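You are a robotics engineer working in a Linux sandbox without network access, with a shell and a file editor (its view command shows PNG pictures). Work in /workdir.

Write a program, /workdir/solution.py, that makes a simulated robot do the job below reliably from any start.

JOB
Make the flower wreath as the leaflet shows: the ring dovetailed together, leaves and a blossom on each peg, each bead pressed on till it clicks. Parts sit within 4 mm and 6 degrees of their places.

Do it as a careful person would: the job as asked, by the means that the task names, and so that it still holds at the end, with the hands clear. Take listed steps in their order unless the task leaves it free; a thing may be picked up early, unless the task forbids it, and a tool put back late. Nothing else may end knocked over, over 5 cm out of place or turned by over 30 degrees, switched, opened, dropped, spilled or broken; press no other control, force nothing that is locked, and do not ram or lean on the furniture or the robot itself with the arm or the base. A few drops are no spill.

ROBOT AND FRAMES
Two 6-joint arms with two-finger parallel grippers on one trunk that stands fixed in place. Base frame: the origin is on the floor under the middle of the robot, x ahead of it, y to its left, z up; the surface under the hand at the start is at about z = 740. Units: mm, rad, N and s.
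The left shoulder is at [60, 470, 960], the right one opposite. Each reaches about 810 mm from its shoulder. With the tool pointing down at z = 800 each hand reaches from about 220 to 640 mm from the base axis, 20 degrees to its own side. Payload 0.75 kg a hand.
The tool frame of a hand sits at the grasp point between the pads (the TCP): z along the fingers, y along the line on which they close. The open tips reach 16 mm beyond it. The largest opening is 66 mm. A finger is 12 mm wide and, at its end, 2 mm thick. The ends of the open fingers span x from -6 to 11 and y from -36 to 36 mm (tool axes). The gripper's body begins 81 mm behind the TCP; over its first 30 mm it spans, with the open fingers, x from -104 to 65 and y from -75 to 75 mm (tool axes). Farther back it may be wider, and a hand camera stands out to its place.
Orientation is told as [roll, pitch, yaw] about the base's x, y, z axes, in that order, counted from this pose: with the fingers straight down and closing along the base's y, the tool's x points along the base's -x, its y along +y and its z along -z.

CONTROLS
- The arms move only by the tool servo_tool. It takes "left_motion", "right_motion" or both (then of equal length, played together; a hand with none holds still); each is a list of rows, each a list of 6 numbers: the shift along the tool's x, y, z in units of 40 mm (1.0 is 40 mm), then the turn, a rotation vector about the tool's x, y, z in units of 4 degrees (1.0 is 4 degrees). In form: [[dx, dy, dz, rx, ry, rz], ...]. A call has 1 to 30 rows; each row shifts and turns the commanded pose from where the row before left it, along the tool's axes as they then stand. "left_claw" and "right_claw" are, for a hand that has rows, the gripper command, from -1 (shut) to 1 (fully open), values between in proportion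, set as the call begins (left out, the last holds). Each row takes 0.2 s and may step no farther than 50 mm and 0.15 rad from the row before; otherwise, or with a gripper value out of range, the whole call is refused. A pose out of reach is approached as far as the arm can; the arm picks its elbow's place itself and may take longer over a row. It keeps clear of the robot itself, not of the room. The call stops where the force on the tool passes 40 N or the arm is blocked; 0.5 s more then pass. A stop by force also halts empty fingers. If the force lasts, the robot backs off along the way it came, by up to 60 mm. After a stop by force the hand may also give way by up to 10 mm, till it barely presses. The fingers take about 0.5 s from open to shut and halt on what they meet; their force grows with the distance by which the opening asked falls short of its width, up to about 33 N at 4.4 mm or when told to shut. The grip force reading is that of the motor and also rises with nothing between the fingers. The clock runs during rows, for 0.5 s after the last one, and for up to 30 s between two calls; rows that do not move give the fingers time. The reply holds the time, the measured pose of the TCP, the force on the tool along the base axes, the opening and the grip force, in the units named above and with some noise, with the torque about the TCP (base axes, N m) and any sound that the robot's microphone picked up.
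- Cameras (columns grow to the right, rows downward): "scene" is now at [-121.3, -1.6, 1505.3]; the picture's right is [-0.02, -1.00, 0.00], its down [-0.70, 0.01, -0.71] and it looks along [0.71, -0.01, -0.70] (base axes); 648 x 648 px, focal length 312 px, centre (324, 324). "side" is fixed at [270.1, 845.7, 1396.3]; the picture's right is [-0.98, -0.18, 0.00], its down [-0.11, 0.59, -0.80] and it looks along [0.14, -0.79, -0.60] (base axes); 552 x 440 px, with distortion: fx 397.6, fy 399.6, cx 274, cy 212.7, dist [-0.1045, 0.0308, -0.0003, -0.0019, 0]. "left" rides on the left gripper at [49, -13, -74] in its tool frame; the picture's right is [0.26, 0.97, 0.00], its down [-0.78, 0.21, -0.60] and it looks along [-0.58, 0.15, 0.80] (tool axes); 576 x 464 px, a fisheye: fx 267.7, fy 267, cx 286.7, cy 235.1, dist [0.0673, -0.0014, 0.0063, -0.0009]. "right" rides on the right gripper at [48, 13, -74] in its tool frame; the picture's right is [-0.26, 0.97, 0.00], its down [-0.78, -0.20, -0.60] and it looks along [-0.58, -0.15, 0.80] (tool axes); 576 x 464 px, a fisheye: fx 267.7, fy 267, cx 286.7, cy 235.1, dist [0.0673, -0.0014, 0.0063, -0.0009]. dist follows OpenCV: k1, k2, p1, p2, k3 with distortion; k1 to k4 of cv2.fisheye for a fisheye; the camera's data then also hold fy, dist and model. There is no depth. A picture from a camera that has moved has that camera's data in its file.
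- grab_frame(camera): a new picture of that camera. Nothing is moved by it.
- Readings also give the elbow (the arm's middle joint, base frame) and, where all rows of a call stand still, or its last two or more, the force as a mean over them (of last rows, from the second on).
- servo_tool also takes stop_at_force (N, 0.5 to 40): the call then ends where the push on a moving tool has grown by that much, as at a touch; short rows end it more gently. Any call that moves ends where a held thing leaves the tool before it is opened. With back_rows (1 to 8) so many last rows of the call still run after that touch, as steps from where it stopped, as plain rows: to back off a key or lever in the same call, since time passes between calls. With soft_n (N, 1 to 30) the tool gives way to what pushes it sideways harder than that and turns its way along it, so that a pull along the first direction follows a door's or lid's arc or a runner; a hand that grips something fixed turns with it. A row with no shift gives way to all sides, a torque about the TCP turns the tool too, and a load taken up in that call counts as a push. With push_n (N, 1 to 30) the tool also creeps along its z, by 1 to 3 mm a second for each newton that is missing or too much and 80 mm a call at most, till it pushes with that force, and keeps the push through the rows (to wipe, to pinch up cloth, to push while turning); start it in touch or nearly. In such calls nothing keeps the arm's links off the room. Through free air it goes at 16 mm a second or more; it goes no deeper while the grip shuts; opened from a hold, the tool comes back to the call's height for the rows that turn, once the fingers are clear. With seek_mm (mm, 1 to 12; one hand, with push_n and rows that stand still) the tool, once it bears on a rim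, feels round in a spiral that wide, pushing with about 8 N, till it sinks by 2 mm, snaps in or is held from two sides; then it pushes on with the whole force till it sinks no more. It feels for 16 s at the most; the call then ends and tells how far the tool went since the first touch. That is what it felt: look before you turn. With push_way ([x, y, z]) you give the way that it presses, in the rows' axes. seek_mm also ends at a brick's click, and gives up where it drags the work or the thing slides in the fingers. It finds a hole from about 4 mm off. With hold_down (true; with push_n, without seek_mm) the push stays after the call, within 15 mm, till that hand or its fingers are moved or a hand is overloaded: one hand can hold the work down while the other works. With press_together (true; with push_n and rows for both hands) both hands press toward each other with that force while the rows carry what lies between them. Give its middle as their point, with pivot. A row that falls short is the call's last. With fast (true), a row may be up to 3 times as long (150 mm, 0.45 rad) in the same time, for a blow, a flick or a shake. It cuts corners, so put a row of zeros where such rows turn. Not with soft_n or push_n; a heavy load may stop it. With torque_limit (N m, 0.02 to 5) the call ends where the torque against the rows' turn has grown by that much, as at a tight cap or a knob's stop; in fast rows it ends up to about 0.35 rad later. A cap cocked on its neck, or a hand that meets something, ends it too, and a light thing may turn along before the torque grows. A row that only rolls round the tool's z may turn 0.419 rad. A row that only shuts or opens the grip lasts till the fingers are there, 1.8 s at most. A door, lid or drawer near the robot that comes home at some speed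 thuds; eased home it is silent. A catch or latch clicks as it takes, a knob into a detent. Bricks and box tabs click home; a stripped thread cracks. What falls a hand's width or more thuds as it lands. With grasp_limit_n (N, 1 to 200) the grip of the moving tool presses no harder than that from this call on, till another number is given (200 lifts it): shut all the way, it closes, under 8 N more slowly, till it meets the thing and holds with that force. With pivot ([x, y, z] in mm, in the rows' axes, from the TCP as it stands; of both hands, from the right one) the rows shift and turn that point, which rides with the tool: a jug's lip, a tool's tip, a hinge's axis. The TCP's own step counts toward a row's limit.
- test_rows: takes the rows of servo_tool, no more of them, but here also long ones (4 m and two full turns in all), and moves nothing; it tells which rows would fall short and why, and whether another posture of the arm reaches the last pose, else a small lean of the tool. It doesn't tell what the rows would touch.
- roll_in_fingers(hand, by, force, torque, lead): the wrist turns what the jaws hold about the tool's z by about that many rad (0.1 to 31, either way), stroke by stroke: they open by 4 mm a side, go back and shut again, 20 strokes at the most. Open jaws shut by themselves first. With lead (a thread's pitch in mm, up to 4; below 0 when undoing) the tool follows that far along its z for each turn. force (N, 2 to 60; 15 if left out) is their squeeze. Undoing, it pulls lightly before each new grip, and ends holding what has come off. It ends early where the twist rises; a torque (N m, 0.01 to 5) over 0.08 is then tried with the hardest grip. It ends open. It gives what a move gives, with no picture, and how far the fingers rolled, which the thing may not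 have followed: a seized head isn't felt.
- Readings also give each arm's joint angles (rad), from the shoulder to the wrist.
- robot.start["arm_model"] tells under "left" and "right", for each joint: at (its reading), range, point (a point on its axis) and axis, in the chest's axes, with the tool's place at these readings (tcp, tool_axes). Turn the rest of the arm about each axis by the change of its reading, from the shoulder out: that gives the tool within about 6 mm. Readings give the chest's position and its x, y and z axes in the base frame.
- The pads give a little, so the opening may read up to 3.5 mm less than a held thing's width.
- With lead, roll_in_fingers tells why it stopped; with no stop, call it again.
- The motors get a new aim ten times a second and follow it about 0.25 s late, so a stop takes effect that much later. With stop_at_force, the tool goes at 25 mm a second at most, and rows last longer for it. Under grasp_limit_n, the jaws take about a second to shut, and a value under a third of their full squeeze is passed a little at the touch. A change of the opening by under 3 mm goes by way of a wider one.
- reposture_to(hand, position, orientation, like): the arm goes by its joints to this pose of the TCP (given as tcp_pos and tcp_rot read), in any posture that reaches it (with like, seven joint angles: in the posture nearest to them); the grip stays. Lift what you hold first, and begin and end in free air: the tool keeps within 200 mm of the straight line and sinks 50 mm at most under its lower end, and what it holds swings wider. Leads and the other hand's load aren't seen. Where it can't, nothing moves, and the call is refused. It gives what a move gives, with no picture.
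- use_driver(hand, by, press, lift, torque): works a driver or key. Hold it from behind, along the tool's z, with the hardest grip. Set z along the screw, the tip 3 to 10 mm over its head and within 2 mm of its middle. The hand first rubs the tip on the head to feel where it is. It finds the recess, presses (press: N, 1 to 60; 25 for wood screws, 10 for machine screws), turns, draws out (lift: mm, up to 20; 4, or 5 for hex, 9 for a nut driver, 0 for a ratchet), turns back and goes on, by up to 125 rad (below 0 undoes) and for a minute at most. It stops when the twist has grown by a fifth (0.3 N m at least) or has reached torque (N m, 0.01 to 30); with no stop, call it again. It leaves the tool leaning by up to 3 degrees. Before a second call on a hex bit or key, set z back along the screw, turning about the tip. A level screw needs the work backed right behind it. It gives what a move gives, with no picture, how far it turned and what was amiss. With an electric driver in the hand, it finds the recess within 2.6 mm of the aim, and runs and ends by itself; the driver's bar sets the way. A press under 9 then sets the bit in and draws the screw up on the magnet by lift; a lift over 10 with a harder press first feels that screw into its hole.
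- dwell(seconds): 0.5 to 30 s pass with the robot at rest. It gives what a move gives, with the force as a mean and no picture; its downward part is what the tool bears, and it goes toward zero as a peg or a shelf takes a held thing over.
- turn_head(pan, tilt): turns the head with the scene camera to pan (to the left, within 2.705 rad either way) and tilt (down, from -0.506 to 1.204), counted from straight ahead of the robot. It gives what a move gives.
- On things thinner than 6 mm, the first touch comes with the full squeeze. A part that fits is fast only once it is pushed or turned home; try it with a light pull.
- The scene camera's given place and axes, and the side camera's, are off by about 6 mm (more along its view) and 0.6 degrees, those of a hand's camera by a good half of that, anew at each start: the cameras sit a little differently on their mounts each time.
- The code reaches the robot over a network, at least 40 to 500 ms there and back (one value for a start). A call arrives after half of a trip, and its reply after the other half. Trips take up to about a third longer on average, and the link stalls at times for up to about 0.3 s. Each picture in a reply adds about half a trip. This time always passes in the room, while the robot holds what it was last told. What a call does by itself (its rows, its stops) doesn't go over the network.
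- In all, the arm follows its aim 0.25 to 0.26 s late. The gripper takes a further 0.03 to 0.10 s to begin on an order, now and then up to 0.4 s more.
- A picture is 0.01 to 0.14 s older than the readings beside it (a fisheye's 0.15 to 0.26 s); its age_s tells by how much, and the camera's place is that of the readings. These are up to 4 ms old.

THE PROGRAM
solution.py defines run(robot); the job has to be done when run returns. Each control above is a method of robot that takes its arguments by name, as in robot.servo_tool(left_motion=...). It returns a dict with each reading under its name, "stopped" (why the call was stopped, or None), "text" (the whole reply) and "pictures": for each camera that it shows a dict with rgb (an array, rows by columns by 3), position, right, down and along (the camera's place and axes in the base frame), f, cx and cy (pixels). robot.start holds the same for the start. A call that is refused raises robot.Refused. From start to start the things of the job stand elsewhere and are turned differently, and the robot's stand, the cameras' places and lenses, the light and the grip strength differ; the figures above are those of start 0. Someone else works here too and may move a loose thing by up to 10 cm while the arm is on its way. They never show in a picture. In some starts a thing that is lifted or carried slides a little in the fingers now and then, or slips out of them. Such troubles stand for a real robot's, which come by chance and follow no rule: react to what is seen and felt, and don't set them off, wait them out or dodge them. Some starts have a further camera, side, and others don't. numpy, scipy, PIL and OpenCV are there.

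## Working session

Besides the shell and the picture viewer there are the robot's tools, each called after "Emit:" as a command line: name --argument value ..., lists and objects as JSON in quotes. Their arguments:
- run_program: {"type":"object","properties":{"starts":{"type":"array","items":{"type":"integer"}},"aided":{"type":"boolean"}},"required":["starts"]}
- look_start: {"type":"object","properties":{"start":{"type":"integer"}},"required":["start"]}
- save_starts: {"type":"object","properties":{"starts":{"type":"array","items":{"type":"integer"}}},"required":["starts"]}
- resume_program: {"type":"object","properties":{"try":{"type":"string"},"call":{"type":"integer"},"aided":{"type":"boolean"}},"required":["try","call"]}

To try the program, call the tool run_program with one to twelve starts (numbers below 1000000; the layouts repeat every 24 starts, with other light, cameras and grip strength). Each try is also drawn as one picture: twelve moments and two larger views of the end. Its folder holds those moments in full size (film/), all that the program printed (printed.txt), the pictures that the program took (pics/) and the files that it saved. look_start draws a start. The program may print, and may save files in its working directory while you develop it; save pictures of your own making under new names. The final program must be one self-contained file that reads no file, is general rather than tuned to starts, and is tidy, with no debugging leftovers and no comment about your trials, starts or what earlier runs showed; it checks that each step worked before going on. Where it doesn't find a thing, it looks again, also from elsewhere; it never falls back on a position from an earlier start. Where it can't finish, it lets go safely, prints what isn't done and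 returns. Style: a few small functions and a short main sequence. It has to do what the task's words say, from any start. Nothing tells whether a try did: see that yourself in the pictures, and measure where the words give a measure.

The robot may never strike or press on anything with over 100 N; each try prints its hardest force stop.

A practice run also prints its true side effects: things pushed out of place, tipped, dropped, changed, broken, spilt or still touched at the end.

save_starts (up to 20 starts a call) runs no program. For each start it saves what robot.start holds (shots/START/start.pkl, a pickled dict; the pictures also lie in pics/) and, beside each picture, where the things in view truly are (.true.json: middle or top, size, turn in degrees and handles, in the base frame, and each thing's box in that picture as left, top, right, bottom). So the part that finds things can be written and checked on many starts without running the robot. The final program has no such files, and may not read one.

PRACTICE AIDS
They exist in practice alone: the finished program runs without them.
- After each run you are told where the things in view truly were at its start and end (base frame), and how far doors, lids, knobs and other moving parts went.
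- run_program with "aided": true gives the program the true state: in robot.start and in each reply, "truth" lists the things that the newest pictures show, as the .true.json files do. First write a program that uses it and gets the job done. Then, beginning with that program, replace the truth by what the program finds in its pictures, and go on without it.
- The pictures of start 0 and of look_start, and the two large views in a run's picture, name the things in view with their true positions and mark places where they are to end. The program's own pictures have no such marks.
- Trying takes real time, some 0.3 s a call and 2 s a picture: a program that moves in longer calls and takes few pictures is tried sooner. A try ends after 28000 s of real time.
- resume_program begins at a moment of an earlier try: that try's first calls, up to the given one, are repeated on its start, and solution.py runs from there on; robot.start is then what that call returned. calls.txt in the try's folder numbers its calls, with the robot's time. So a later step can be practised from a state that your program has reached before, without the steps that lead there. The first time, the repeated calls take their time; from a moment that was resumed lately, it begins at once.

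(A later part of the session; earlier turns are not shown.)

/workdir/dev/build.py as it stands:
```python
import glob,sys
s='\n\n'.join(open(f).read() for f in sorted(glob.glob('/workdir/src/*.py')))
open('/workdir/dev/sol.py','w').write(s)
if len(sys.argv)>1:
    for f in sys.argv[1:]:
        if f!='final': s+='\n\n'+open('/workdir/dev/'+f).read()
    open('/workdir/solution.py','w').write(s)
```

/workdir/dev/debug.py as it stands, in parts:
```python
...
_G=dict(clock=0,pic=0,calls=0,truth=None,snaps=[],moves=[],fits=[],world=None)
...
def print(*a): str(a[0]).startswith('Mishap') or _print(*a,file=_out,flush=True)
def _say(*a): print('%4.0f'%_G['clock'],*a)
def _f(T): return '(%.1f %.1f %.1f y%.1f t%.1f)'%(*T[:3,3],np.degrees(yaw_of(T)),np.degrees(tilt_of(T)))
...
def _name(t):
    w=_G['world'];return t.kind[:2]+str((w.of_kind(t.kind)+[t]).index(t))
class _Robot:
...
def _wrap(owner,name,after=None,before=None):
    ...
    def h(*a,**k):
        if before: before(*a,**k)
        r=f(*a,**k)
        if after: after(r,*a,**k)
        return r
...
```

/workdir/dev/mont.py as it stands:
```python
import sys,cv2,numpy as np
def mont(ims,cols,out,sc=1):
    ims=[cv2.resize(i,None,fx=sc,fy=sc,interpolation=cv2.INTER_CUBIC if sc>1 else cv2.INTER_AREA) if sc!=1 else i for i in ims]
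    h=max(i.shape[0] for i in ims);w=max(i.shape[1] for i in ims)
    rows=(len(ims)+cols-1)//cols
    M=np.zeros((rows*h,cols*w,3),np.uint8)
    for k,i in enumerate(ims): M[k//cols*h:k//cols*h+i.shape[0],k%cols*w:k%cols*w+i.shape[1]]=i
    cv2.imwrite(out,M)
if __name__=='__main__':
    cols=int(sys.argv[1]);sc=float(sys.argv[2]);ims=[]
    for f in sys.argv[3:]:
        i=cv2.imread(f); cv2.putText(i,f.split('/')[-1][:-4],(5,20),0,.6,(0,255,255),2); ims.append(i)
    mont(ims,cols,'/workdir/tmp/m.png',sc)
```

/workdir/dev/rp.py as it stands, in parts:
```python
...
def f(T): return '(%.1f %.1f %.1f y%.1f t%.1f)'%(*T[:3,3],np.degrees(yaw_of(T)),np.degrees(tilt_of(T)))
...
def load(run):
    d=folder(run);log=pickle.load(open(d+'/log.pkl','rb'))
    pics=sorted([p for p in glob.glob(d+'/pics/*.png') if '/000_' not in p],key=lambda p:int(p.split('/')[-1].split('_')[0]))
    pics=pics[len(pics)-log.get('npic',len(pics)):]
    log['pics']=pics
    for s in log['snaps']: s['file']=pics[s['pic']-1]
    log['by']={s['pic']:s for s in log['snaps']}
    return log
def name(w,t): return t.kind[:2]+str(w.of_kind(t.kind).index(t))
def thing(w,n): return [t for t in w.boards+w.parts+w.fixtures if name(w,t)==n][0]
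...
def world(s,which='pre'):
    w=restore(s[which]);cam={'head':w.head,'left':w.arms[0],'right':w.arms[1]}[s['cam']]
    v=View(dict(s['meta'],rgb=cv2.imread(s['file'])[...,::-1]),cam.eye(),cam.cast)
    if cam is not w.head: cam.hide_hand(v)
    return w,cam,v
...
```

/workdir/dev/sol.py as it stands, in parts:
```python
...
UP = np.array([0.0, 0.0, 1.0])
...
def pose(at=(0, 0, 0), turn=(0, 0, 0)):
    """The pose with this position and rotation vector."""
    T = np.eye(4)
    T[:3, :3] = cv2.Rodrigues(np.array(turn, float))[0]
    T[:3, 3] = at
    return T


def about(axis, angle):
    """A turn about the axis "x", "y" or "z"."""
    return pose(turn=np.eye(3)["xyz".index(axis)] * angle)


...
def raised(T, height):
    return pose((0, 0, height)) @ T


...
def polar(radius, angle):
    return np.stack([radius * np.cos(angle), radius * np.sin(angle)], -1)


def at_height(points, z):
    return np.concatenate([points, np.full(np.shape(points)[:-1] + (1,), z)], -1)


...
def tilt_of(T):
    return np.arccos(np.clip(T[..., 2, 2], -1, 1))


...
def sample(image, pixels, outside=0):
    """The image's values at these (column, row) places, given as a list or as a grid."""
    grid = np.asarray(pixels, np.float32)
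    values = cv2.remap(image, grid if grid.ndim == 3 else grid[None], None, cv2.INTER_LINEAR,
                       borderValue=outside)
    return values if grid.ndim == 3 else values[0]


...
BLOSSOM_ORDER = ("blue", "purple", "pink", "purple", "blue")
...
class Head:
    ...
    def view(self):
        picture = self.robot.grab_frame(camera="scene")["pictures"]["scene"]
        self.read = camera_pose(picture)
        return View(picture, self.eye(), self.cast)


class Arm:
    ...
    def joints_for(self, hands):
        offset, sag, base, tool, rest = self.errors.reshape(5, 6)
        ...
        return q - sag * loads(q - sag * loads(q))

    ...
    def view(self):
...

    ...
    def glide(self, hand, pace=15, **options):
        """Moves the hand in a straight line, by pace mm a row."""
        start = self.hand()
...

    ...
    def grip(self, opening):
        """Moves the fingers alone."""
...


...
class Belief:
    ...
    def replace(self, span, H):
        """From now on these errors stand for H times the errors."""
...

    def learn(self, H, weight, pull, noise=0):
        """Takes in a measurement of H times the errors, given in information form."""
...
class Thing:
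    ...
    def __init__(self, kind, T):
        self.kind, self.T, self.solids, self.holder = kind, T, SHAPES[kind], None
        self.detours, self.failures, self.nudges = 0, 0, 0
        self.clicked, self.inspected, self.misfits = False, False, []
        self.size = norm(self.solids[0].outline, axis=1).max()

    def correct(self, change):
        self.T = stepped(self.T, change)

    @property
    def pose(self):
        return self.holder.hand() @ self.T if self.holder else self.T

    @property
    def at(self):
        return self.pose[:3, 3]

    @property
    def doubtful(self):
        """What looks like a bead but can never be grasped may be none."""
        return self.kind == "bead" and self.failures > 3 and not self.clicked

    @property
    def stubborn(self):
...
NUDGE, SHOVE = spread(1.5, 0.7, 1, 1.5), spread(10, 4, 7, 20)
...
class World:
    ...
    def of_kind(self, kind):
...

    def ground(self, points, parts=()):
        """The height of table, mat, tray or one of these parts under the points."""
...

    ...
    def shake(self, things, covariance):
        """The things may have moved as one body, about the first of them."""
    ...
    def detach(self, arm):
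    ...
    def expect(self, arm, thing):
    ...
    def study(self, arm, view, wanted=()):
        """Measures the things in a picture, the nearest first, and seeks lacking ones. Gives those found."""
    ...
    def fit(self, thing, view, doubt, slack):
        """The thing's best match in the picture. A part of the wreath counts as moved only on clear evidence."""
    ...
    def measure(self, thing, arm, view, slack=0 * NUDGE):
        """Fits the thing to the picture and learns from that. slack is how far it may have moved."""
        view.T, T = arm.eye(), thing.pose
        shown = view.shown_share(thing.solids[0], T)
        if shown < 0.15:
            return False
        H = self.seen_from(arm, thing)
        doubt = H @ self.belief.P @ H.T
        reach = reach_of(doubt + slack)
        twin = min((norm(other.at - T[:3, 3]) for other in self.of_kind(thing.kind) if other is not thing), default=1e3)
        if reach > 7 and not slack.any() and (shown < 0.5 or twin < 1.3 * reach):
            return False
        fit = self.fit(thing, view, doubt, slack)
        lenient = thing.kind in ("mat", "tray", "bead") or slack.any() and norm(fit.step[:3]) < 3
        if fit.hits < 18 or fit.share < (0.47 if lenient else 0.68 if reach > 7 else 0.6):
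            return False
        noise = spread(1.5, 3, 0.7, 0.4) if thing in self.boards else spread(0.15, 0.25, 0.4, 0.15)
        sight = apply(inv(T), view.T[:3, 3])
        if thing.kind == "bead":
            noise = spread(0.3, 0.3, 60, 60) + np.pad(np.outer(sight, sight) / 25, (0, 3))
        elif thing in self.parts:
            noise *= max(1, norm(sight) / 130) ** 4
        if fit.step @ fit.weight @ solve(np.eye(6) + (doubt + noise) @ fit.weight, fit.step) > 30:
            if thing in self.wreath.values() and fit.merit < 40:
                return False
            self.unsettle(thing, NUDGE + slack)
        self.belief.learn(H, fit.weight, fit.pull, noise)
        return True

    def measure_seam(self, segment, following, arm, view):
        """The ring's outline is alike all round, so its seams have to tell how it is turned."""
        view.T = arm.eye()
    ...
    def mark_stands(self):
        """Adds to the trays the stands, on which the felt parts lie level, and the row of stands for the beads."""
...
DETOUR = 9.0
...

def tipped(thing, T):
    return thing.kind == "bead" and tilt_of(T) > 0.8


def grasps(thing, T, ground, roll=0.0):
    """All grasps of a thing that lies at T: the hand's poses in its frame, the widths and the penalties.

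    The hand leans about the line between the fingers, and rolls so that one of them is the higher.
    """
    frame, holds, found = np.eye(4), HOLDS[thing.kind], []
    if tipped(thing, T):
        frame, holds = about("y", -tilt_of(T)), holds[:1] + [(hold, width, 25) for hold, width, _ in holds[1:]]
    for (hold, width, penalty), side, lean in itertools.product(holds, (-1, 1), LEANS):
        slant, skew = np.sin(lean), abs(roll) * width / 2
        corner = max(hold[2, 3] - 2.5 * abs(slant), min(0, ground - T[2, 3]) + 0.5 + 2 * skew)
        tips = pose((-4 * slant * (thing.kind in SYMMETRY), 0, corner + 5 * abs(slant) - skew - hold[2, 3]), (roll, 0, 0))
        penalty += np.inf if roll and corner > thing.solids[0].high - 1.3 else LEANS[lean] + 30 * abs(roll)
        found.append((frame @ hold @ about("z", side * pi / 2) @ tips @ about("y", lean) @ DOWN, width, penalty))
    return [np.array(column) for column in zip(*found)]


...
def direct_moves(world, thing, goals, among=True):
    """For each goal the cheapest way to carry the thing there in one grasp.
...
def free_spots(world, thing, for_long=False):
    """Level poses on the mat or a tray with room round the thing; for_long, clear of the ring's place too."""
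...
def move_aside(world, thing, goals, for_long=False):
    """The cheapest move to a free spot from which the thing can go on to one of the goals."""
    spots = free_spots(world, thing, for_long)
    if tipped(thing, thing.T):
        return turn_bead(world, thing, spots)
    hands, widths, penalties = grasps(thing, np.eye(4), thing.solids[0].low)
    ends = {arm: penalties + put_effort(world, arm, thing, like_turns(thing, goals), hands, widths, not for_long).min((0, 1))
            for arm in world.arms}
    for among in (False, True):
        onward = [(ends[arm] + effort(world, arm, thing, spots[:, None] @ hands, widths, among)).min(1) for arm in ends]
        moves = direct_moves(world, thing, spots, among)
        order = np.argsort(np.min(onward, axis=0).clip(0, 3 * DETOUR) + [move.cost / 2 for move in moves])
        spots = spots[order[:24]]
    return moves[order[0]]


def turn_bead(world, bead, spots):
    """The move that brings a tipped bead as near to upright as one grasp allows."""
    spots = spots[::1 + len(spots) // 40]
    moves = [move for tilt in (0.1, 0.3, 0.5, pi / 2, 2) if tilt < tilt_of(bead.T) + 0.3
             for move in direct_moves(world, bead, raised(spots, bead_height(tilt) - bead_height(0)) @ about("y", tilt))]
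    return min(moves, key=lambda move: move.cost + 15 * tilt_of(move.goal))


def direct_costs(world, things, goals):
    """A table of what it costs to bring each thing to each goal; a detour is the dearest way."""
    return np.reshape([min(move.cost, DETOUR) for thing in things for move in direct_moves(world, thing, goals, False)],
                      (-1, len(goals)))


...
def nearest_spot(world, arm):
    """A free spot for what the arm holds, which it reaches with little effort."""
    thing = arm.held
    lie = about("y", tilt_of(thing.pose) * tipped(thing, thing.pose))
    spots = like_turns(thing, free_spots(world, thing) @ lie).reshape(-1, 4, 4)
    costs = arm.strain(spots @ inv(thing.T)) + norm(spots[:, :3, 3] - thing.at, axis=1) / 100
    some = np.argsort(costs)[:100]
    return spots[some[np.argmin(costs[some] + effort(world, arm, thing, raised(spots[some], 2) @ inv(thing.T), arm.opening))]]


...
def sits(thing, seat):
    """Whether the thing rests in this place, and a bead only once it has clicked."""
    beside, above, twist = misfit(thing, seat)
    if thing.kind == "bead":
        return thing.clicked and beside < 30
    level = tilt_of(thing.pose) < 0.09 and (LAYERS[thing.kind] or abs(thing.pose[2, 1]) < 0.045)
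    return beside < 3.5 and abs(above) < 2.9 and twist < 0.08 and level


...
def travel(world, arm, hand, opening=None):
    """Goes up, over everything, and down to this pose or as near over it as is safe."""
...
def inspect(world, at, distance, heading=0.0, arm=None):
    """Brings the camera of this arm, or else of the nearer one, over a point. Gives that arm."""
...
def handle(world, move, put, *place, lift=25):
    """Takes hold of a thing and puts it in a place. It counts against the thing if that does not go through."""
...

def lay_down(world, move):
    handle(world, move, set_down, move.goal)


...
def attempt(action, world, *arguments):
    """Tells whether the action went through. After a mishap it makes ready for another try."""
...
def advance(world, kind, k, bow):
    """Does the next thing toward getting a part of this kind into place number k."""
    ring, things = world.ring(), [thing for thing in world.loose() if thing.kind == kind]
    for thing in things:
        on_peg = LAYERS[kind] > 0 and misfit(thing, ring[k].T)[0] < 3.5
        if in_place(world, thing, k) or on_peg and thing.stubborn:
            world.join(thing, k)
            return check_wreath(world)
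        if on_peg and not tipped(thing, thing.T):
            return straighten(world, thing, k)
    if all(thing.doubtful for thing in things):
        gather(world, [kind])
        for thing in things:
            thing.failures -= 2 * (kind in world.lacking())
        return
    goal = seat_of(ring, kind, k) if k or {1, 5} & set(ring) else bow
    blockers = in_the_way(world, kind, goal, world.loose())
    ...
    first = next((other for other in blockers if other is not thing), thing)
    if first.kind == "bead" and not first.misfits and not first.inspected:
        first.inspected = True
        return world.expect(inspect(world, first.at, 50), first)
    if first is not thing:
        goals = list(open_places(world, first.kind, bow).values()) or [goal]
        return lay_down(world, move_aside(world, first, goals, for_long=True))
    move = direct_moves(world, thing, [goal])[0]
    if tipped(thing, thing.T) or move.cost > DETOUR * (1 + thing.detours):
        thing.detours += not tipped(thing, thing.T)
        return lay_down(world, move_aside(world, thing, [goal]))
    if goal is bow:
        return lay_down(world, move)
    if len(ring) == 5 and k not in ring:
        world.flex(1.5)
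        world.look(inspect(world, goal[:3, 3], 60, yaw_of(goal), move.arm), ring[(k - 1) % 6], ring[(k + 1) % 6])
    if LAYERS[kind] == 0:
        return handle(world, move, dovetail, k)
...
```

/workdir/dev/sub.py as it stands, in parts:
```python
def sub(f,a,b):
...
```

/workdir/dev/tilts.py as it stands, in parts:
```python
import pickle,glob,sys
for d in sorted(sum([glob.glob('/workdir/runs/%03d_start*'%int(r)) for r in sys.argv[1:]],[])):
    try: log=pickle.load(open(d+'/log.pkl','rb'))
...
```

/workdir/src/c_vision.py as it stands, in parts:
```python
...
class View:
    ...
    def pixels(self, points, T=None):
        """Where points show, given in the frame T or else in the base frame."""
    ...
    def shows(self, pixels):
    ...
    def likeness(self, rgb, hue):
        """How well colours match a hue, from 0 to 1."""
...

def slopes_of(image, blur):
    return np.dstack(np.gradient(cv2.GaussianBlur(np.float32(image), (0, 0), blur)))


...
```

```bash
cd /workdir && cat dev/see.py; python3 - <<'EOF'
import pickle
for r,ns in (('020_start9',(123,124,125,126,130)),('021_start14',(163,164,165,166,170))):
    log=pickle.load(open('/workdir/runs/%s/log.pkl'%r,'rb'))
    for s in log['snaps']:
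        if s['pic'] in ns: print(r,s['pic'],[(t['centre'],t['tilt']) for t in s['truth'] if 'bloss' in t['name']])
EOF
```

```text
"""see.py RUN n n.. [sc=1] [cols=3] [crop=x0,y0,x1,y1] [pre] [plain]; RUN may be given again between numbers"""
from rp import *
from mont import mont
import os
o=dict(a.split('=') for a in sys.argv if '=' in a);ims=[]
for a in sys.argv[1:]:
    if '_' in a: log=load(a.lstrip('_'))
    elif a[0].isdigit():
        lo,hi=(a.split('-')*2)[:2] if '-' not in a else a.split('-')
        for n in range(int(lo),int(hi)+1):
            if n not in log['by']: ims.append(cv2.imread(log['pics'][n-1]));continue
            w,c,v=world(log['by'][n],'pre' if 'pre' in sys.argv else 'post')
            ims.append(draw(w,v,float(o.get('sc',1)),eval(o.get('crop','None')),'plain' in sys.argv,str(n)))
if os.path.exists('/workdir/tmp/m.png'): os.remove('/workdir/tmp/m.png')
mont(ims,min(len(ims),int(o.get('cols',3))),'/workdir/tmp/m.png')
020_start9 123 [([547.0, -409.0, 763.0], 0), ([349.0, 6.0, 760.0], 0), ([493.0, -330.0, 763.0], 0), ([445.0, -412.0, 763.0], 0), ([397.0, 89.0, 760.0], 0)]
020_start9 124 [([547.0, -409.0, 763.0], 0), ([349.0, 6.0, 760.0], 0), ([493.0, -330.0, 763.0], 0), ([445.0, -412.0, 763.0], 0), ([397.0, 89.0, 760.0], 0)]
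020_start9 125 [([547.0, -409.0, 763.0], 0), ([331.0, -118.0, 764.0], 12), ([493.0, -330.0, 763.0], 0), ([445.0, -412.0, 763.0], 0), ([202.0, -18.0, 49.0], 180)]
020_start9 126 [([547.0, -409.0, 763.0], 0), ([331.0, -118.0, 764.0], 12), ([493.0, -330.0, 763.0], 0), ([445.0, -412.0, 763.0], 0), ([202.0, -18.0, 49.0], 180)]
020_start9 130 [([547.0, -409.0, 763.0], 0), ([331.0, -118.0, 764.0], 12), ([493.0, -330.0, 763.0], 0), ([445.0, -412.0, 763.0], 0), ([202.0, -18.0, 49.0], 180)]
021_start14 163 [([538.0, -493.0, 763.0], 0), ([588.0, -414.0, 765.0], 29), ([487.0, -412.0, 763.0], 0), ([436.0, -492.0, 763.0], 0), ([497.0, -18.0, 760.0], 0)]
021_start14 164 [([538.0, -493.0, 763.0], 0), ([588.0, -414.0, 765.0], 29), ([487.0, -412.0, 763.0], 0), ([436.0, -492.0, 763.0], 0), ([497.0, -18.0, 760.0], 0)]
021_start14 165 [([538.0, -493.0, 763.0], 0), ([587.0, -412.0, 766.0], 31), ([486.0, -412.0, 763.0], 0), ([552.0, -383.0, 753.0], 179), ([497.0, -18.0, 760.0], 0)]
021_start14 166 [([538.0, -493.0, 763.0], 0), ([587.0, -412.0, 766.0], 31), ([486.0, -412.0, 763.0], 0), ([552.0, -383.0, 753.0], 179), ([497.0, -18.0, 760.0], 0)]
021_start14 170 [([538.0, -493.0, 763.0], 0), ([587.0, -413.0, 765.0], 25), ([486.0, -412.0, 763.0], 0), ([401.0, -8.0, 767.0], 180), ([497.0, -18.0, 760.0], 0)]
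```

```bash
cd /workdir && python3 dev/see.py 21_14 164 167 20_9 128 132 plain sc=1.6 cols=2 crop=140,60,440,320
```

```text
(no output)
```

View /workdir/tmp/m.png

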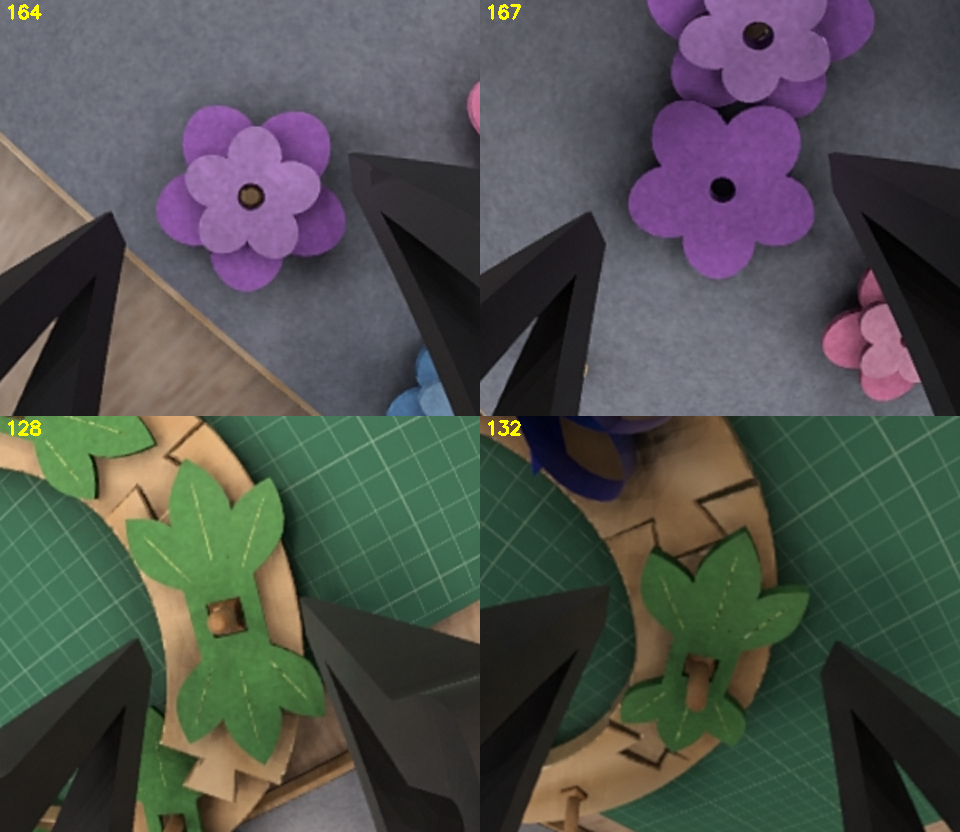

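```bash
cd /workdir && cat > dev/t_face.py <<'EOF'
from rp import *
def feats(v,T):
    ang=(np.arange(5)*2*pi/5)[:,None]+(-0.12,0,0.12)
    px=[v.pixels(at_height(polar(r,ang+t),z),T) for r,t,z in ((21,0,3),(13,pi/5,6))]
    if not all(v.shows(p).all() for p in px): return None
    lo,up=(sample(v.rgb,p)+4 for p in px)
    return np.median(np.log(up.min(-1)/lo.min(-1))),np.median(np.log(up.min(-1)/up.max(-1)/lo.min(-1)*lo.max(-1)))
for d in sorted(sum([glob.glob('/workdir/runs/%03d_start*'%int(r)) for r in sys.argv[1:]],[])):
    run=d.split('/')[-1].replace('start','');log=load(run);out={}
    for s in log['snaps']:
        ws=[n for n in s['wanted'] if n[:2] in('bl','pu','pi') and n in s['seen']]
        if not ws: continue
        w,c,v=world(s,'post');t=thing(w,ws[0])
        if t.holder: continue
        F=feats(v,t.T)
        if F: out.setdefault(t.kind,[]).append((*F,s['pic']))
    print(run,*['%s n%d min %.2f..%.2f sat %.2f..%.2f |'%(k[:2],len(a),a[:,0].min(),a[:,0].max(),a[:,1].min(),a[:,1].max()) for k,a in out.items() for a in [np.array(a)]])
    if run.endswith('_14'): print(np.array(out['purple']))
EOF
python3 dev/build.py; python3 dev/t_face.py 20 21
```

```text
020_0
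020_1 bl n15 min 0.17..0.33 sat 0.21..0.25 | pu n6 min 0.31..0.37 sat 0.22..0.23 | pi n3 min 0.17..0.23 sat 0.17..0.19 |
020_10 bl n8 min 0.24..0.32 sat 0.22..0.24 |
020_11 bl n6 min 0.23..0.31 sat 0.22..0.24 | pu n6 min 0.29..0.39 sat 0.22..0.23 | pi n3 min 0.18..0.30 sat 0.17..0.19 |
020_2
020_3 bl n8 min 0.22..0.35 sat 0.22..0.24 | pu n6 min 0.28..0.39 sat 0.17..0.22 | pi n3 min 0.19..0.22 sat 0.18..0.19 |
020_4 bl n9 min 0.24..0.32 sat 0.21..0.24 | pu n8 min 0.28..0.33 sat 0.20..0.22 | pi n3 min 0.17..0.21 sat 0.17..0.23 |
020_5
020_6
020_7
020_8 bl n6 min 0.23..0.31 sat 0.21..0.22 | pu n9 min 0.28..0.40 sat 0.17..0.22 | pi n3 min 0.18..0.20 sat 0.15..0.20 |
020_9 bl n3 min 0.25..0.28 sat 0.22..0.22 | pu n3 min 0.31..0.39 sat 0.21..0.22 |
021_12 bl n9 min 0.25..0.37 sat 0.23..0.29 | pu n6 min 0.28..0.38 sat 0.22..0.23 | pi n3 min 0.18..0.25 sat 0.17..0.21 |
021_13
021_14 bl n6 min 0.31..0.34 sat 0.24..0.25 | pu n23 min -0.03..0.37 sat -0.00..0.23 | pi n3 min 0.22..0.25 sat 0.18..0.19 |
[[  0.36   0.21 161.  ]
 [  0.37   0.22 162.  ]
 [  0.34   0.23 163.  ]
 [  0.32   0.23 164.  ]
 [ -0.02   0.   166.  ]
 [ -0.    -0.   167.  ]
 [ -0.03   0.   171.  ]
 [  0.01   0.   172.  ]
 [ -0.     0.01 173.  ]
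 [ -0.     0.01 174.  ]
 [ -0.    -0.   175.  ]
 [ -0.01  -0.   176.  ]
 [ -0.    -0.   177.  ]
 [ -0.     0.   178.  ]
 [ -0.01   0.01 179.  ]
 [ -0.     0.01 180.  ]
 [ -0.01  -0.   181.  ]
 [  0.01   0.   182.  ]
 [ -0.01  -0.   183.  ]
 [  0.33   0.22 190.  ]
 [  0.34   0.22 191.  ]
 [  0.3    0.22 192.  ]
 [  0.35   0.23 196.  ]]
021_15
021_16 bl n3 min 0.31..0.36 sat 0.22..0.23 | pu n7 min 0.32..0.46 sat 0.15..0.19 | pi n3 min 0.26..0.31 sat 0.18..0.20 |
021_17 bl n6 min 0.25..0.31 sat 0.22..0.24 | pu n6 min 0.31..0.35 sat 0.20..0.22 | pi n3 min 0.21..0.24 sat 0.17..0.19 |
021_18
021_19 bl n11 min 0.25..0.40 sat 0.21..0.25 | pu n6 min 0.32..0.39 sat 0.18..0.19 | pi n3 min 0.19..0.24 sat 0.18..0.20 |
021_20 bl n6 min 0.23..0.31 sat 0.22..0.24 | pu n6 min 0.32..0.38 sat 0.21..0.23 | pi n3 min 0.20..0.21 sat 0.17..0.18 |
021_21 bl n6 min 0.27..0.30 sat 0.22..0.24 | pu n6 min 0.29..0.35 sat 0.21..0.22 | pi n3 min 0.21..0.24 sat 0.17..0.18 |
021_22
021_23
```

```bash
cd /workdir && cp -r src tmp/src23 && cat > dev/e1.py <<'EOF'
from sub import *
sub('c','''def slopes_of(image, blur):''','''def shows_back(view, T, hue):
    """Whether a blossom at T lacks its paler inner petals; None if too little of it shows."""
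    angles = np.arange(5)[:, None] * 2 * pi / 5 + (-0.12, 0, 0.12)
    pixels = view.pixels(np.array([at_height(polar(radius, angles.ravel() + turn), z)
                                   for radius, turn, z in ((21, 0, 3), (13, pi / 5, 6))]), T)
    rgb = sample(view.rgb, pixels) + 4
    clear = (view.shows(pixels) & (view.likeness(rgb, hue) > 0.3)).all(0)
    outer, inner = rgb.min(-1) / rgb.max(-1)
    return bool(np.median((inner / outer)[clear]) < 1.07) if clear.sum() > 10 else None


def slopes_of(image, blur):''')
sub('e','''        self.clicked, self.inspected, self.misfits = False, False, []
''','''        self.clicked, self.inspected, self.face_down, self.misfits = False, False, False, []
''')
sub('e','''    @property
    def doubtful(self):''','''    @property
    def upset(self):
        """Whether it is a blossom that lies face down or a bead that has tipped."""
        return self.face_down or self.kind == "bead" and tilt_of(self.pose) > 0.8

    @property
    def doubtful(self):''')
sub('e','''        self.belief.learn(H, fit.weight, fit.pull, noise)
        return True
''','''        self.belief.learn(H, fit.weight, fit.pull, noise)
        if thing.kind in BLOSSOM_ORDER and norm(sight) < 220 and (back := shows_back(view, fit.T, thing.kind)) is not None:
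            thing.face_down = back
        return True
''')
sub('f','''def tipped(thing, T):
    return thing.kind == "bead" and tilt_of(T) > 0.8


''','')
sub('f','''    if tipped(thing, T):
''','''    if thing.kind == "bead" and tilt_of(T) > 0.8:
''')
sub('f','''    if tipped(thing, thing.T):
        return turn_bead(world, thing, spots)
''','''    if thing.upset:
        return (turn_blossom if thing.face_down else turn_bead)(world, thing, spots[::1 + len(spots) // 40])
''')
sub('f','''    spots = spots[::1 + len(spots) // 40]
''','')
sub('f','''def direct_costs(world''','''def turn_blossom(world, blossom, spots):
    """The move that holds a face-down blossom on edge over a spot, leaning so that it falls on its back."""
    goals = [raised(spot, 48) @ about("x", radians(110)) @ about("z", k * pi / 5) for spot in spots for k in range(10)]
    return min(direct_moves(world, blossom, goals), key=lambda move: move.cost + max(0, 450 - move.goal[0, 3]) / 10)


def direct_costs(world''')
sub('f','''tilt_of(thing.pose) * tipped(thing, thing.pose))''','''tilt_of(thing.pose) * (thing.upset and thing.kind == "bead"))''')
sub('f','''twist < 0.08 and level
''','''twist < 0.08 and level and not thing.face_down
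''')
sub('g','''def lay_down(world, move):
    handle(world, move, set_down, move.goal)
''','''def tip_over(world, arm, goal):
    """Lets go of the held blossom as it leans on its edge, and looks where it has come to lie."""
    thing, hand = arm.held, goal @ inv(arm.held.T)
    travel(world, arm, hand)
    arm.glide(hand)
    world.detach(arm)
    thing.T = pose((*goal[:2, 3] - 20 * goal[:2, 2], world.ground(goal[None, :3, 3])[0]))
    world.shake([thing], 2 * SHOVE)
    arm.grip(66)
    world.expect(inspect(world, thing.at, 90, arm=arm), thing)


def lay_down(world, move):
    handle(world, move, tip_over if move.thing.face_down else set_down, move.goal)
''')
sub('h','''on_peg and not tipped(thing, thing.T):''','''on_peg and not thing.upset:''')
sub('h','''    if tipped(thing, thing.T) or move.cost > DETOUR * (1 + thing.detours):
        thing.detours += not tipped(thing, thing.T)''','''    if thing.upset or move.cost > DETOUR * (1 + thing.detours):
        thing.detours += not thing.upset''')
EOF
python3 dev/e1.py && grep -n "tipped(" src/*.py dev/debug.py; python3 dev/build.py; cat > dev/t_flip.py <<'EOF'
from rp import *
log=load('21_14');s=log['by'][166];w,c,v=world(s);t=thing(w,'pu1');w.mark_stands()
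w.study(c,v,[t]);print([(name(w,a),a.face_down) for a in w.parts if a.kind in BLOSSOM_ORDER])
rng=np.random.default_rng(0)
for i in range(12):
    if i:
        p=np.array([rng.uniform(330,620),rng.uniform(-520,200),0]);p[2]=w.ground(p[None])[0]+3;t.T=pose(p,UP*rng.uniform(0,6))
    t0=time.time();m=move_aside(w,t,[]);h=m.goal@m.grasp
    print(f(t.T),m.arm.side,'cost %.1f (plain %.1f)'%(m.cost,direct_moves(w,t,[t.T])[0].cost),m.width,'lean %.0f %.0f'%(np.degrees(np.arcsin((t.T@m.grasp)[2,0])),np.degrees(np.arcsin(h[2,0]))),'roll %.0f'%np.degrees(np.arcsin(h[2,1])),f(m.goal),m.arm.joints_for(h),'%.1fs'%(time.time()-t0))
EOF
python3 dev/t_flip.py
```

```text
[('bl0', False), ('pi0', False), ('bl1', False), ('pu0', False), ('pu1', True)]
(557.7 -376.8 753.5 y2.4 t0.8) right cost 2.6 (plain -0.0) 50 lean 38 -73 roll 0 (524.0 -334.0 798.0 y-130.0 t110.0) [ 0.71  0.92  1.55 -1.35  1.45  2.46] 1.7s
(514.7 -325.8 753.0 y14.1 t0.0) right cost 2.2 (plain -0.2) 50 lean 37 -73 roll 0 (524.0 -334.0 798.0 y-144.0 t110.0) [ 0.71  0.91  1.57 -1.35  1.44  2.47] 3.1s
(334.8 65.6 753.0 y-46.2 t0.0) right cost 2.8 (plain -0.0) 50 lean 37 -73 roll 0 (524.0 -334.0 798.0 y50.0 t110.0) [ 0.71  0.91  1.57 -1.35  1.44  2.47] 3.5s
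(505.9 5.2 746.0 y-173.1 t0.0) left cost inf (plain inf) 50 lean -42 68 roll 0 (348.0 -400.0 798.0 y0.0 t110.0) [-1.32  1.45  0.2   0.52  2.58  0.52] 0.4s
(601.2 67.4 743.0 y0.9 t0.0) left cost inf (plain inf) 50 lean -42 68 roll 0 (348.0 -400.0 798.0 y0.0 t110.0) [-1.32  1.46  0.2   0.52  2.58  0.52] 0.2s
(578.6 -495.8 753.0 y-109.2 t0.0) right cost 14.0 (plain 0.8) 50 lean -46 64 roll -0 (458.0 -268.0 798.0 y66.0 t110.0) [ 0.9   0.67  2.03 -1.62  1.1  -0.49] 0.8s
(380.9 101.5 753.0 y-173.9 t0.0) left cost 2.7 (plain -0.2) 50 lean 37 -73 roll 0 (480.0 128.0 798.0 y127.5 t110.0) [-0.32  0.91  1.56 -1.53  1.18  2.41] 3.1s
(416.9 -215.7 746.0 y9.7 t0.0) right cost 6.9 (plain 7.2) 50 lean 37 -73 roll 0 (524.0 -334.0 798.0 y36.0 t110.0) [ 0.71  0.92  1.55 -1.35  1.45  2.46] 1.0s
(366.0 -37.2 746.0 y-137.5 t0.0) left cost 2.8 (plain 1.4) 50 lean 37 -73 roll 0 (480.0 128.0 798.0 y-52.5 t110.0) [-0.32  0.92  1.53 -1.53  1.18  2.39] 1.0s
(508.5 -243.8 753.0 y-17.2 t0.0) right cost 1.8 (plain -0.2) 50 lean 37 -73 roll 0 (524.0 -334.0 798.0 y50.0 t110.0) [ 0.71  0.91  1.57 -1.35  1.44  2.47] 2.7s
(614.4 -26.4 746.0 y-136.4 t0.0) right cost 11.7 (plain 15.6) 50 lean 43 -67 roll 0 (524.0 -334.0 798.0 y82.5 t110.0) [ 0.7   0.86  1.57 -1.28  1.37  2.41] 0.2s
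(529.6 -240.0 753.0 y46.4 t0.0) right cost 2.1 (plain -0.2) 50 lean 37 -73 roll 0 (524.0 -334.0 798.0 y-144.0 t110.0) [ 0.71  0.91  1.57 -1.35  1.44  2.47] 2.5s
```

```bash
cd /workdir && cat dev/short.py dev/build.py; ls runs/021_start14; cat > dev/flip.py <<'EOF'
_CAP=520
_wrap(None,'tip_over',lambda r,w,a,g:_say('TIPPED',_name(_G['go']),_f(_G['go'].T),_G['go'].face_down,[(t['centre'],t['tilt']) for t in _G['truth'] or [] if norm(np.array(t['centre'][:2])-g[:2,3])<60 and ('blos' in t['name'] or 'leaf sp' in t['name'])]),lambda w,a,g:_G.update(go=a.held))
def _flip(world,kind):
    t=sorted(world.of_kind(kind),key=lambda t:not t.face_down)[0]
    was=t.face_down;t.face_down=True;m=move_aside(world,t,[]);t.face_down=was
    handle(world,m,tip_over,m.goal)
def _flip_leaf(world):
    t=world.of_kind('leaf')[0];spots=free_spots(world,t);spots=spots[::1+len(spots)//40]
    goals=[raised(s,60)@about('x',radians(112))@about('z',k*pi+pi/2) for s in spots for k in (0,1)]
    m=min(direct_moves(world,t,goals),key=lambda m:m.cost+max(0,450-m.goal[0,3])/10)
    handle(world,m,tip_over,m.goal)
def build(world):
    _G['planned']=1
    for kind in ('pink','pink','blue','blue'): attempt(_flip,world,kind)
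    attempt(_flip_leaf,world)
def report(world): pass
EOF
python3 dev/build.py debug.py && timeout 550 python3 dev/fake.py 0 | tail -5; grep -c . log.txt; grep "TROUBLE\|Error\|END\|Not done" log.txt | cut -c1-200 | head -20
```

```text
_CAP=640
_steps=steps_left
def steps_left(w,last=5):
    n=int(w.robot.start['left_tcp_pos'][0]);k=1 if n//2%2 else 5
    if n%2: return _steps(w,last)
    return [s for s in [('bow',0),('segment',k),('leaf',k),('blue',k),('bead',k),('segment',6-k),('bead',6-k)] if s not in w.wreath]
import glob,sys
s='\n\n'.join(open(f).read() for f in sorted(glob.glob('/workdir/src/*.py')))
open('/workdir/dev/sol.py','w').write(s)
if len(sys.argv)>1:
    for f in sys.argv[1:]:
        if f!='final': s+='\n\n'+open('/workdir/dev/'+f).read()
    open('/workdir/solution.py','w').write(s)
calls.txt
film
film.png
log.pkl
log.txt
pics
printed.txt
solution.py
468
Not done: the blue at place 1, counted round the ring from the bow.
Not done: the purple at place 2, counted round the ring from the bow.
Not done: the pink at place 3, counted round the ring from the bow.
Not done: the purple at place 4, counted round the ring from the bow.
1284 END calls 890 pics 207 cpu 48
```

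```bash
cd /workdir && python3 dev/build.py debug.py flip.py
```

```text
(no output)
```

Emit:
run_program --starts '[1,4,8,14]' --aided true

```text
start 1: the program ran to its end; ended at 330 s after 140 calls; force stops 0; side effects: none; picture: runs/022_start1/film.png
truly, at the start (base frame, mm): bow segment middle [478.0, 39.0, 756.0], turned -76.0 degrees; ring segment middle [494.0, 188.0, 763.0], turned 102.0 degrees; leaf spray middle [598.0, -174.0, 762.0], turned -92.0 degrees; felt blossom middle [522.0, -365.0, 763.0], turned -69.0 degrees; ring segment middle [511.0, 553.0, 755.0], turned -177.0 degrees; leaf spray middle [518.0, -171.0, 762.0], turned -92.0 degrees; felt blossom middle [580.0, -287.0, 763.0], turned -46.0 degrees; ring segment middle [400.0, 543.0, 762.0], turned 85.0 degrees; leaf spray middle [439.0, -167.0, 762.0], turned -92.0 degrees; felt blossom middle [474.0, -282.0, 763.0], turned -23.0 degrees; ring segment middle [581.0, 86.0, 758.0], turned -86.0 degrees; leaf spray middle [359.0, -164.0, 762.0], turned -92.0 degrees; felt blossom middle [420.0, -360.0, 763.0], turned 0.0 degrees; ring segment middle [351.0, 197.0, 764.0], turned -96.0 degrees; leaf spray middle [400.0, 416.0, 762.0], turned 0.0 degrees; felt blossom middle [368.0, -278.0, 763.0], turned 23.0 degrees
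truly, at the end (base frame, mm): bow segment middle [478.0, 39.0, 756.0], turned -76.0 degrees; ring segment middle [494.0, 188.0, 763.0], turned 102.0 degrees; leaf spray middle [598.0, -174.0, 762.0], turned -92.0 degrees; felt blossom middle [522.0, -365.0, 763.0], turned -69.0 degrees; ring segment middle [511.0, 553.0, 755.0], turned -177.0 degrees; leaf spray middle [519.0, -171.0, 762.0], turned -92.0 degrees; felt blossom middle [580.0, -287.0, 763.0], turned -46.0 degrees; ring segment middle [400.0, 543.0, 762.0], turned 85.0 degrees; leaf spray middle [407.0, -228.0, 752.0], turned 149.0 degrees; felt blossom middle [667.0, -366.0, 746.0], turned 32.0 degrees; ring segment middle [581.0, 86.0, 758.0], turned -86.0 degrees; leaf spray middle [359.0, -164.0, 762.0], turned -92.0 degrees; felt blossom middle [421.0, -360.0, 763.0], turned 0.0 degrees; ring segment middle [351.0, 197.0, 764.0], turned -96.0 degrees; leaf spray middle [400.0, 416.0, 762.0], turned 0.0 degrees; felt blossom middle [545.0, 455.0, 755.0], turned 97.0 degrees

start 4: the program ran to its end; ended at 334 s after 134 calls; force stops 0; side effects: none; picture: runs/022_start4/film.png
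truly, at the start (base frame, mm): bow segment middle [559.0, -52.0, 756.0], turned -106.0 degrees; ring segment middle [418.0, -113.0, 758.0], turned -37.0 degrees; leaf spray middle [553.0, -258.0, 762.0], turned -90.0 degrees; felt blossom middle [486.0, -453.0, 763.0], turned -67.0 degrees; ring segment middle [515.0, 228.0, 765.0], turned 0.0 degrees; leaf spray middle [473.0, -259.0, 762.0], turned -90.0 degrees; felt blossom middle [540.0, -372.0, 763.0], turned -44.0 degrees; ring segment middle [633.0, 322.0, 762.0], turned -157.0 degrees; leaf spray middle [393.0, -259.0, 762.0], turned -90.0 degrees; felt blossom middle [434.0, -372.0, 763.0], turned -21.0 degrees; ring segment middle [339.0, 482.0, 755.0], turned -107.0 degrees; leaf spray middle [313.0, -260.0, 762.0], turned -90.0 degrees; felt blossom middle [384.0, -453.0, 763.0], turned 2.0 degrees; ring segment middle [421.0, 44.0, 758.0], turned 92.0 degrees; leaf spray middle [350.0, 316.0, 762.0], turned 0.0 degrees; felt blossom middle [328.0, -373.0, 763.0], turned 25.0 degrees
truly, at the end (base frame, mm): bow segment middle [559.0, -53.0, 756.0], turned -106.0 degrees; ring segment middle [418.0, -113.0, 758.0], turned -37.0 degrees; leaf spray middle [553.0, -258.0, 762.0], turned -90.0 degrees; felt blossom middle [486.0, -453.0, 763.0], turned -67.0 degrees; ring segment middle [515.0, 228.0, 765.0], turned 0.0 degrees; leaf spray middle [473.0, -259.0, 762.0], turned -90.0 degrees; felt blossom middle [540.0, -372.0, 763.0], turned -44.0 degrees; ring segment middle [633.0, 322.0, 762.0], turned -157.0 degrees; leaf spray middle [409.0, 132.0, 752.0], turned 32.0 degrees; felt blossom middle [510.0, 37.0, 746.0], turned -50.0 degrees; ring segment middle [339.0, 482.0, 755.0], turned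 -107.0 degrees; leaf spray middle [313.0, -260.0, 762.0], turned -90.0 degrees; felt blossom middle [384.0, -453.0, 763.0], turned 2.0 degrees; ring segment middle [421.0, 44.0, 758.0], turned 92.0 degrees; leaf spray middle [350.0, 316.0, 762.0], turned 0.0 degrees; felt blossom middle [549.0, 142.0, 753.0], turned 91.0 degrees

start 8: the program ran to its end; ended at 342 s after 149 calls; force stops 0; side effects: none; picture: runs/022_start8/film.png
truly, at the start (base frame, mm): bow segment middle [432.0, -103.0, 756.0], turned -118.0 degrees; ring segment middle [575.0, 87.0, 762.0], turned -172.0 degrees; leaf spray middle [645.0, -277.0, 762.0], turned -86.0 degrees; felt blossom middle [592.0, -475.0, 763.0], turned -63.0 degrees; ring segment middle [448.0, 12.0, 758.0], turned -5.0 degrees; leaf spray middle [565.0, -283.0, 762.0], turned -86.0 degrees; felt blossom middle [640.0, -391.0, 763.0], turned -40.0 degrees; ring segment middle [737.0, 315.0, 762.0], turned -176.0 degrees; leaf spray middle [486.0, -289.0, 762.0], turned -86.0 degrees; felt blossom middle [535.0, -399.0, 763.0], turned -17.0 degrees; ring segment middle [405.0, 131.0, 765.0], turned 6.0 degrees; leaf spray middle [406.0, -295.0, 762.0], turned -86.0 degrees; felt blossom middle [490.0, -482.0, 763.0], turned 6.0 degrees; ring segment middle [614.0, 219.0, 765.0], turned -150.0 degrees; leaf spray middle [450.0, 316.0, 762.0], turned 0.0 degrees; felt blossom middle [429.0, -407.0, 763.0], turned 29.0 degrees
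truly, at the end (base frame, mm): bow segment middle [432.0, -103.0, 756.0], turned -118.0 degrees; ring segment middle [575.0, 87.0, 762.0], turned -172.0 degrees; leaf spray middle [645.0, -277.0, 762.0], turned -86.0 degrees; felt blossom middle [592.0, -476.0, 763.0], turned -63.0 degrees; ring segment middle [449.0, 12.0, 758.0], turned -5.0 degrees; leaf spray middle [613.0, -119.0, 745.0], turned -124.0 degrees; felt blossom middle [640.0, -391.0, 763.0], turned -40.0 degrees; ring segment middle [737.0, 315.0, 762.0], turned -176.0 degrees; leaf spray middle [486.0, -289.0, 762.0], turned -86.0 degrees; felt blossom middle [520.0, -110.0, 746.0], turned -47.0 degrees; ring segment middle [405.0, 131.0, 765.0], turned 6.0 degrees; leaf spray middle [406.0, -295.0, 762.0], turned -86.0 degrees; felt blossom middle [490.0, -482.0, 763.0], turned 6.0 degrees; ring segment middle [585.0, 291.0, 765.0], turned -138.0 degrees; leaf spray middle [450.0, 316.0, 762.0], turned 0.0 degrees; felt blossom middle [567.0, -27.0, 746.0], turned -175.0 degrees

start 14: the program ran to its end; ended at 317 s after 140 calls; force stops 0; side effects: none; picture: runs/022_start14/film.png
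truly, at the start (base frame, mm): bow segment middle [544.0, -95.0, 756.0], turned -112.0 degrees; ring segment middle [353.0, -97.0, 758.0], turned 20.0 degrees; leaf spray middle [605.0, -300.0, 762.0], turned -90.0 degrees; felt blossom middle [537.0, -494.0, 763.0], turned -67.0 degrees; ring segment middle [387.0, 72.0, 765.0], turned 3.0 degrees; leaf spray middle [525.0, -300.0, 762.0], turned -90.0 degrees; felt blossom middle [591.0, -413.0, 763.0], turned -44.0 degrees; ring segment middle [690.0, 249.0, 755.0], turned -83.0 degrees; leaf spray middle [445.0, -300.0, 762.0], turned -90.0 degrees; felt blossom middle [486.0, -413.0, 763.0], turned -21.0 degrees; ring segment middle [534.0, 47.0, 763.0], turned -151.0 degrees; leaf spray middle [365.0, -300.0, 762.0], turned -90.0 degrees; felt blossom middle [435.0, -493.0, 763.0], turned 2.0 degrees; ring segment middle [477.0, 412.0, 761.0], turned -81.0 degrees; leaf spray middle [400.0, 266.0, 762.0], turned 0.0 degrees; felt blossom middle [379.0, -413.0, 763.0], turned 25.0 degrees
truly, at the end (base frame, mm): bow segment middle [544.0, -95.0, 756.0], turned -112.0 degrees; ring segment middle [353.0, -97.0, 758.0], turned 20.0 degrees; leaf spray middle [605.0, -300.0, 762.0], turned -90.0 degrees; felt blossom middle [537.0, -494.0, 763.0], turned -67.0 degrees; ring segment middle [387.0, 72.0, 765.0], turned 3.0 degrees; leaf spray middle [525.0, -300.0, 762.0], turned -90.0 degrees; felt blossom middle [591.0, -413.0, 763.0], turned -44.0 degrees; ring segment middle [690.0, 249.0, 755.0], turned -83.0 degrees; leaf spray middle [445.0, -300.0, 762.0], turned -90.0 degrees; felt blossom middle [466.0, -80.0, 746.0], turned -110.0 degrees; ring segment middle [534.0, 47.0, 763.0], turned -151.0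 degrees; leaf spray middle [612.0, -174.0, 749.0], turned 57.0 degrees; felt blossom middle [435.0, -493.0, 763.0], turned 2.0 degrees; ring segment middle [477.0, 412.0, 761.0], turned -81.0 degrees; leaf spray middle [400.0, 266.0, 762.0], turned 0.0 degrees; felt blossom middle [569.0, -190.0, 746.0], turned -140.0 degrees
```

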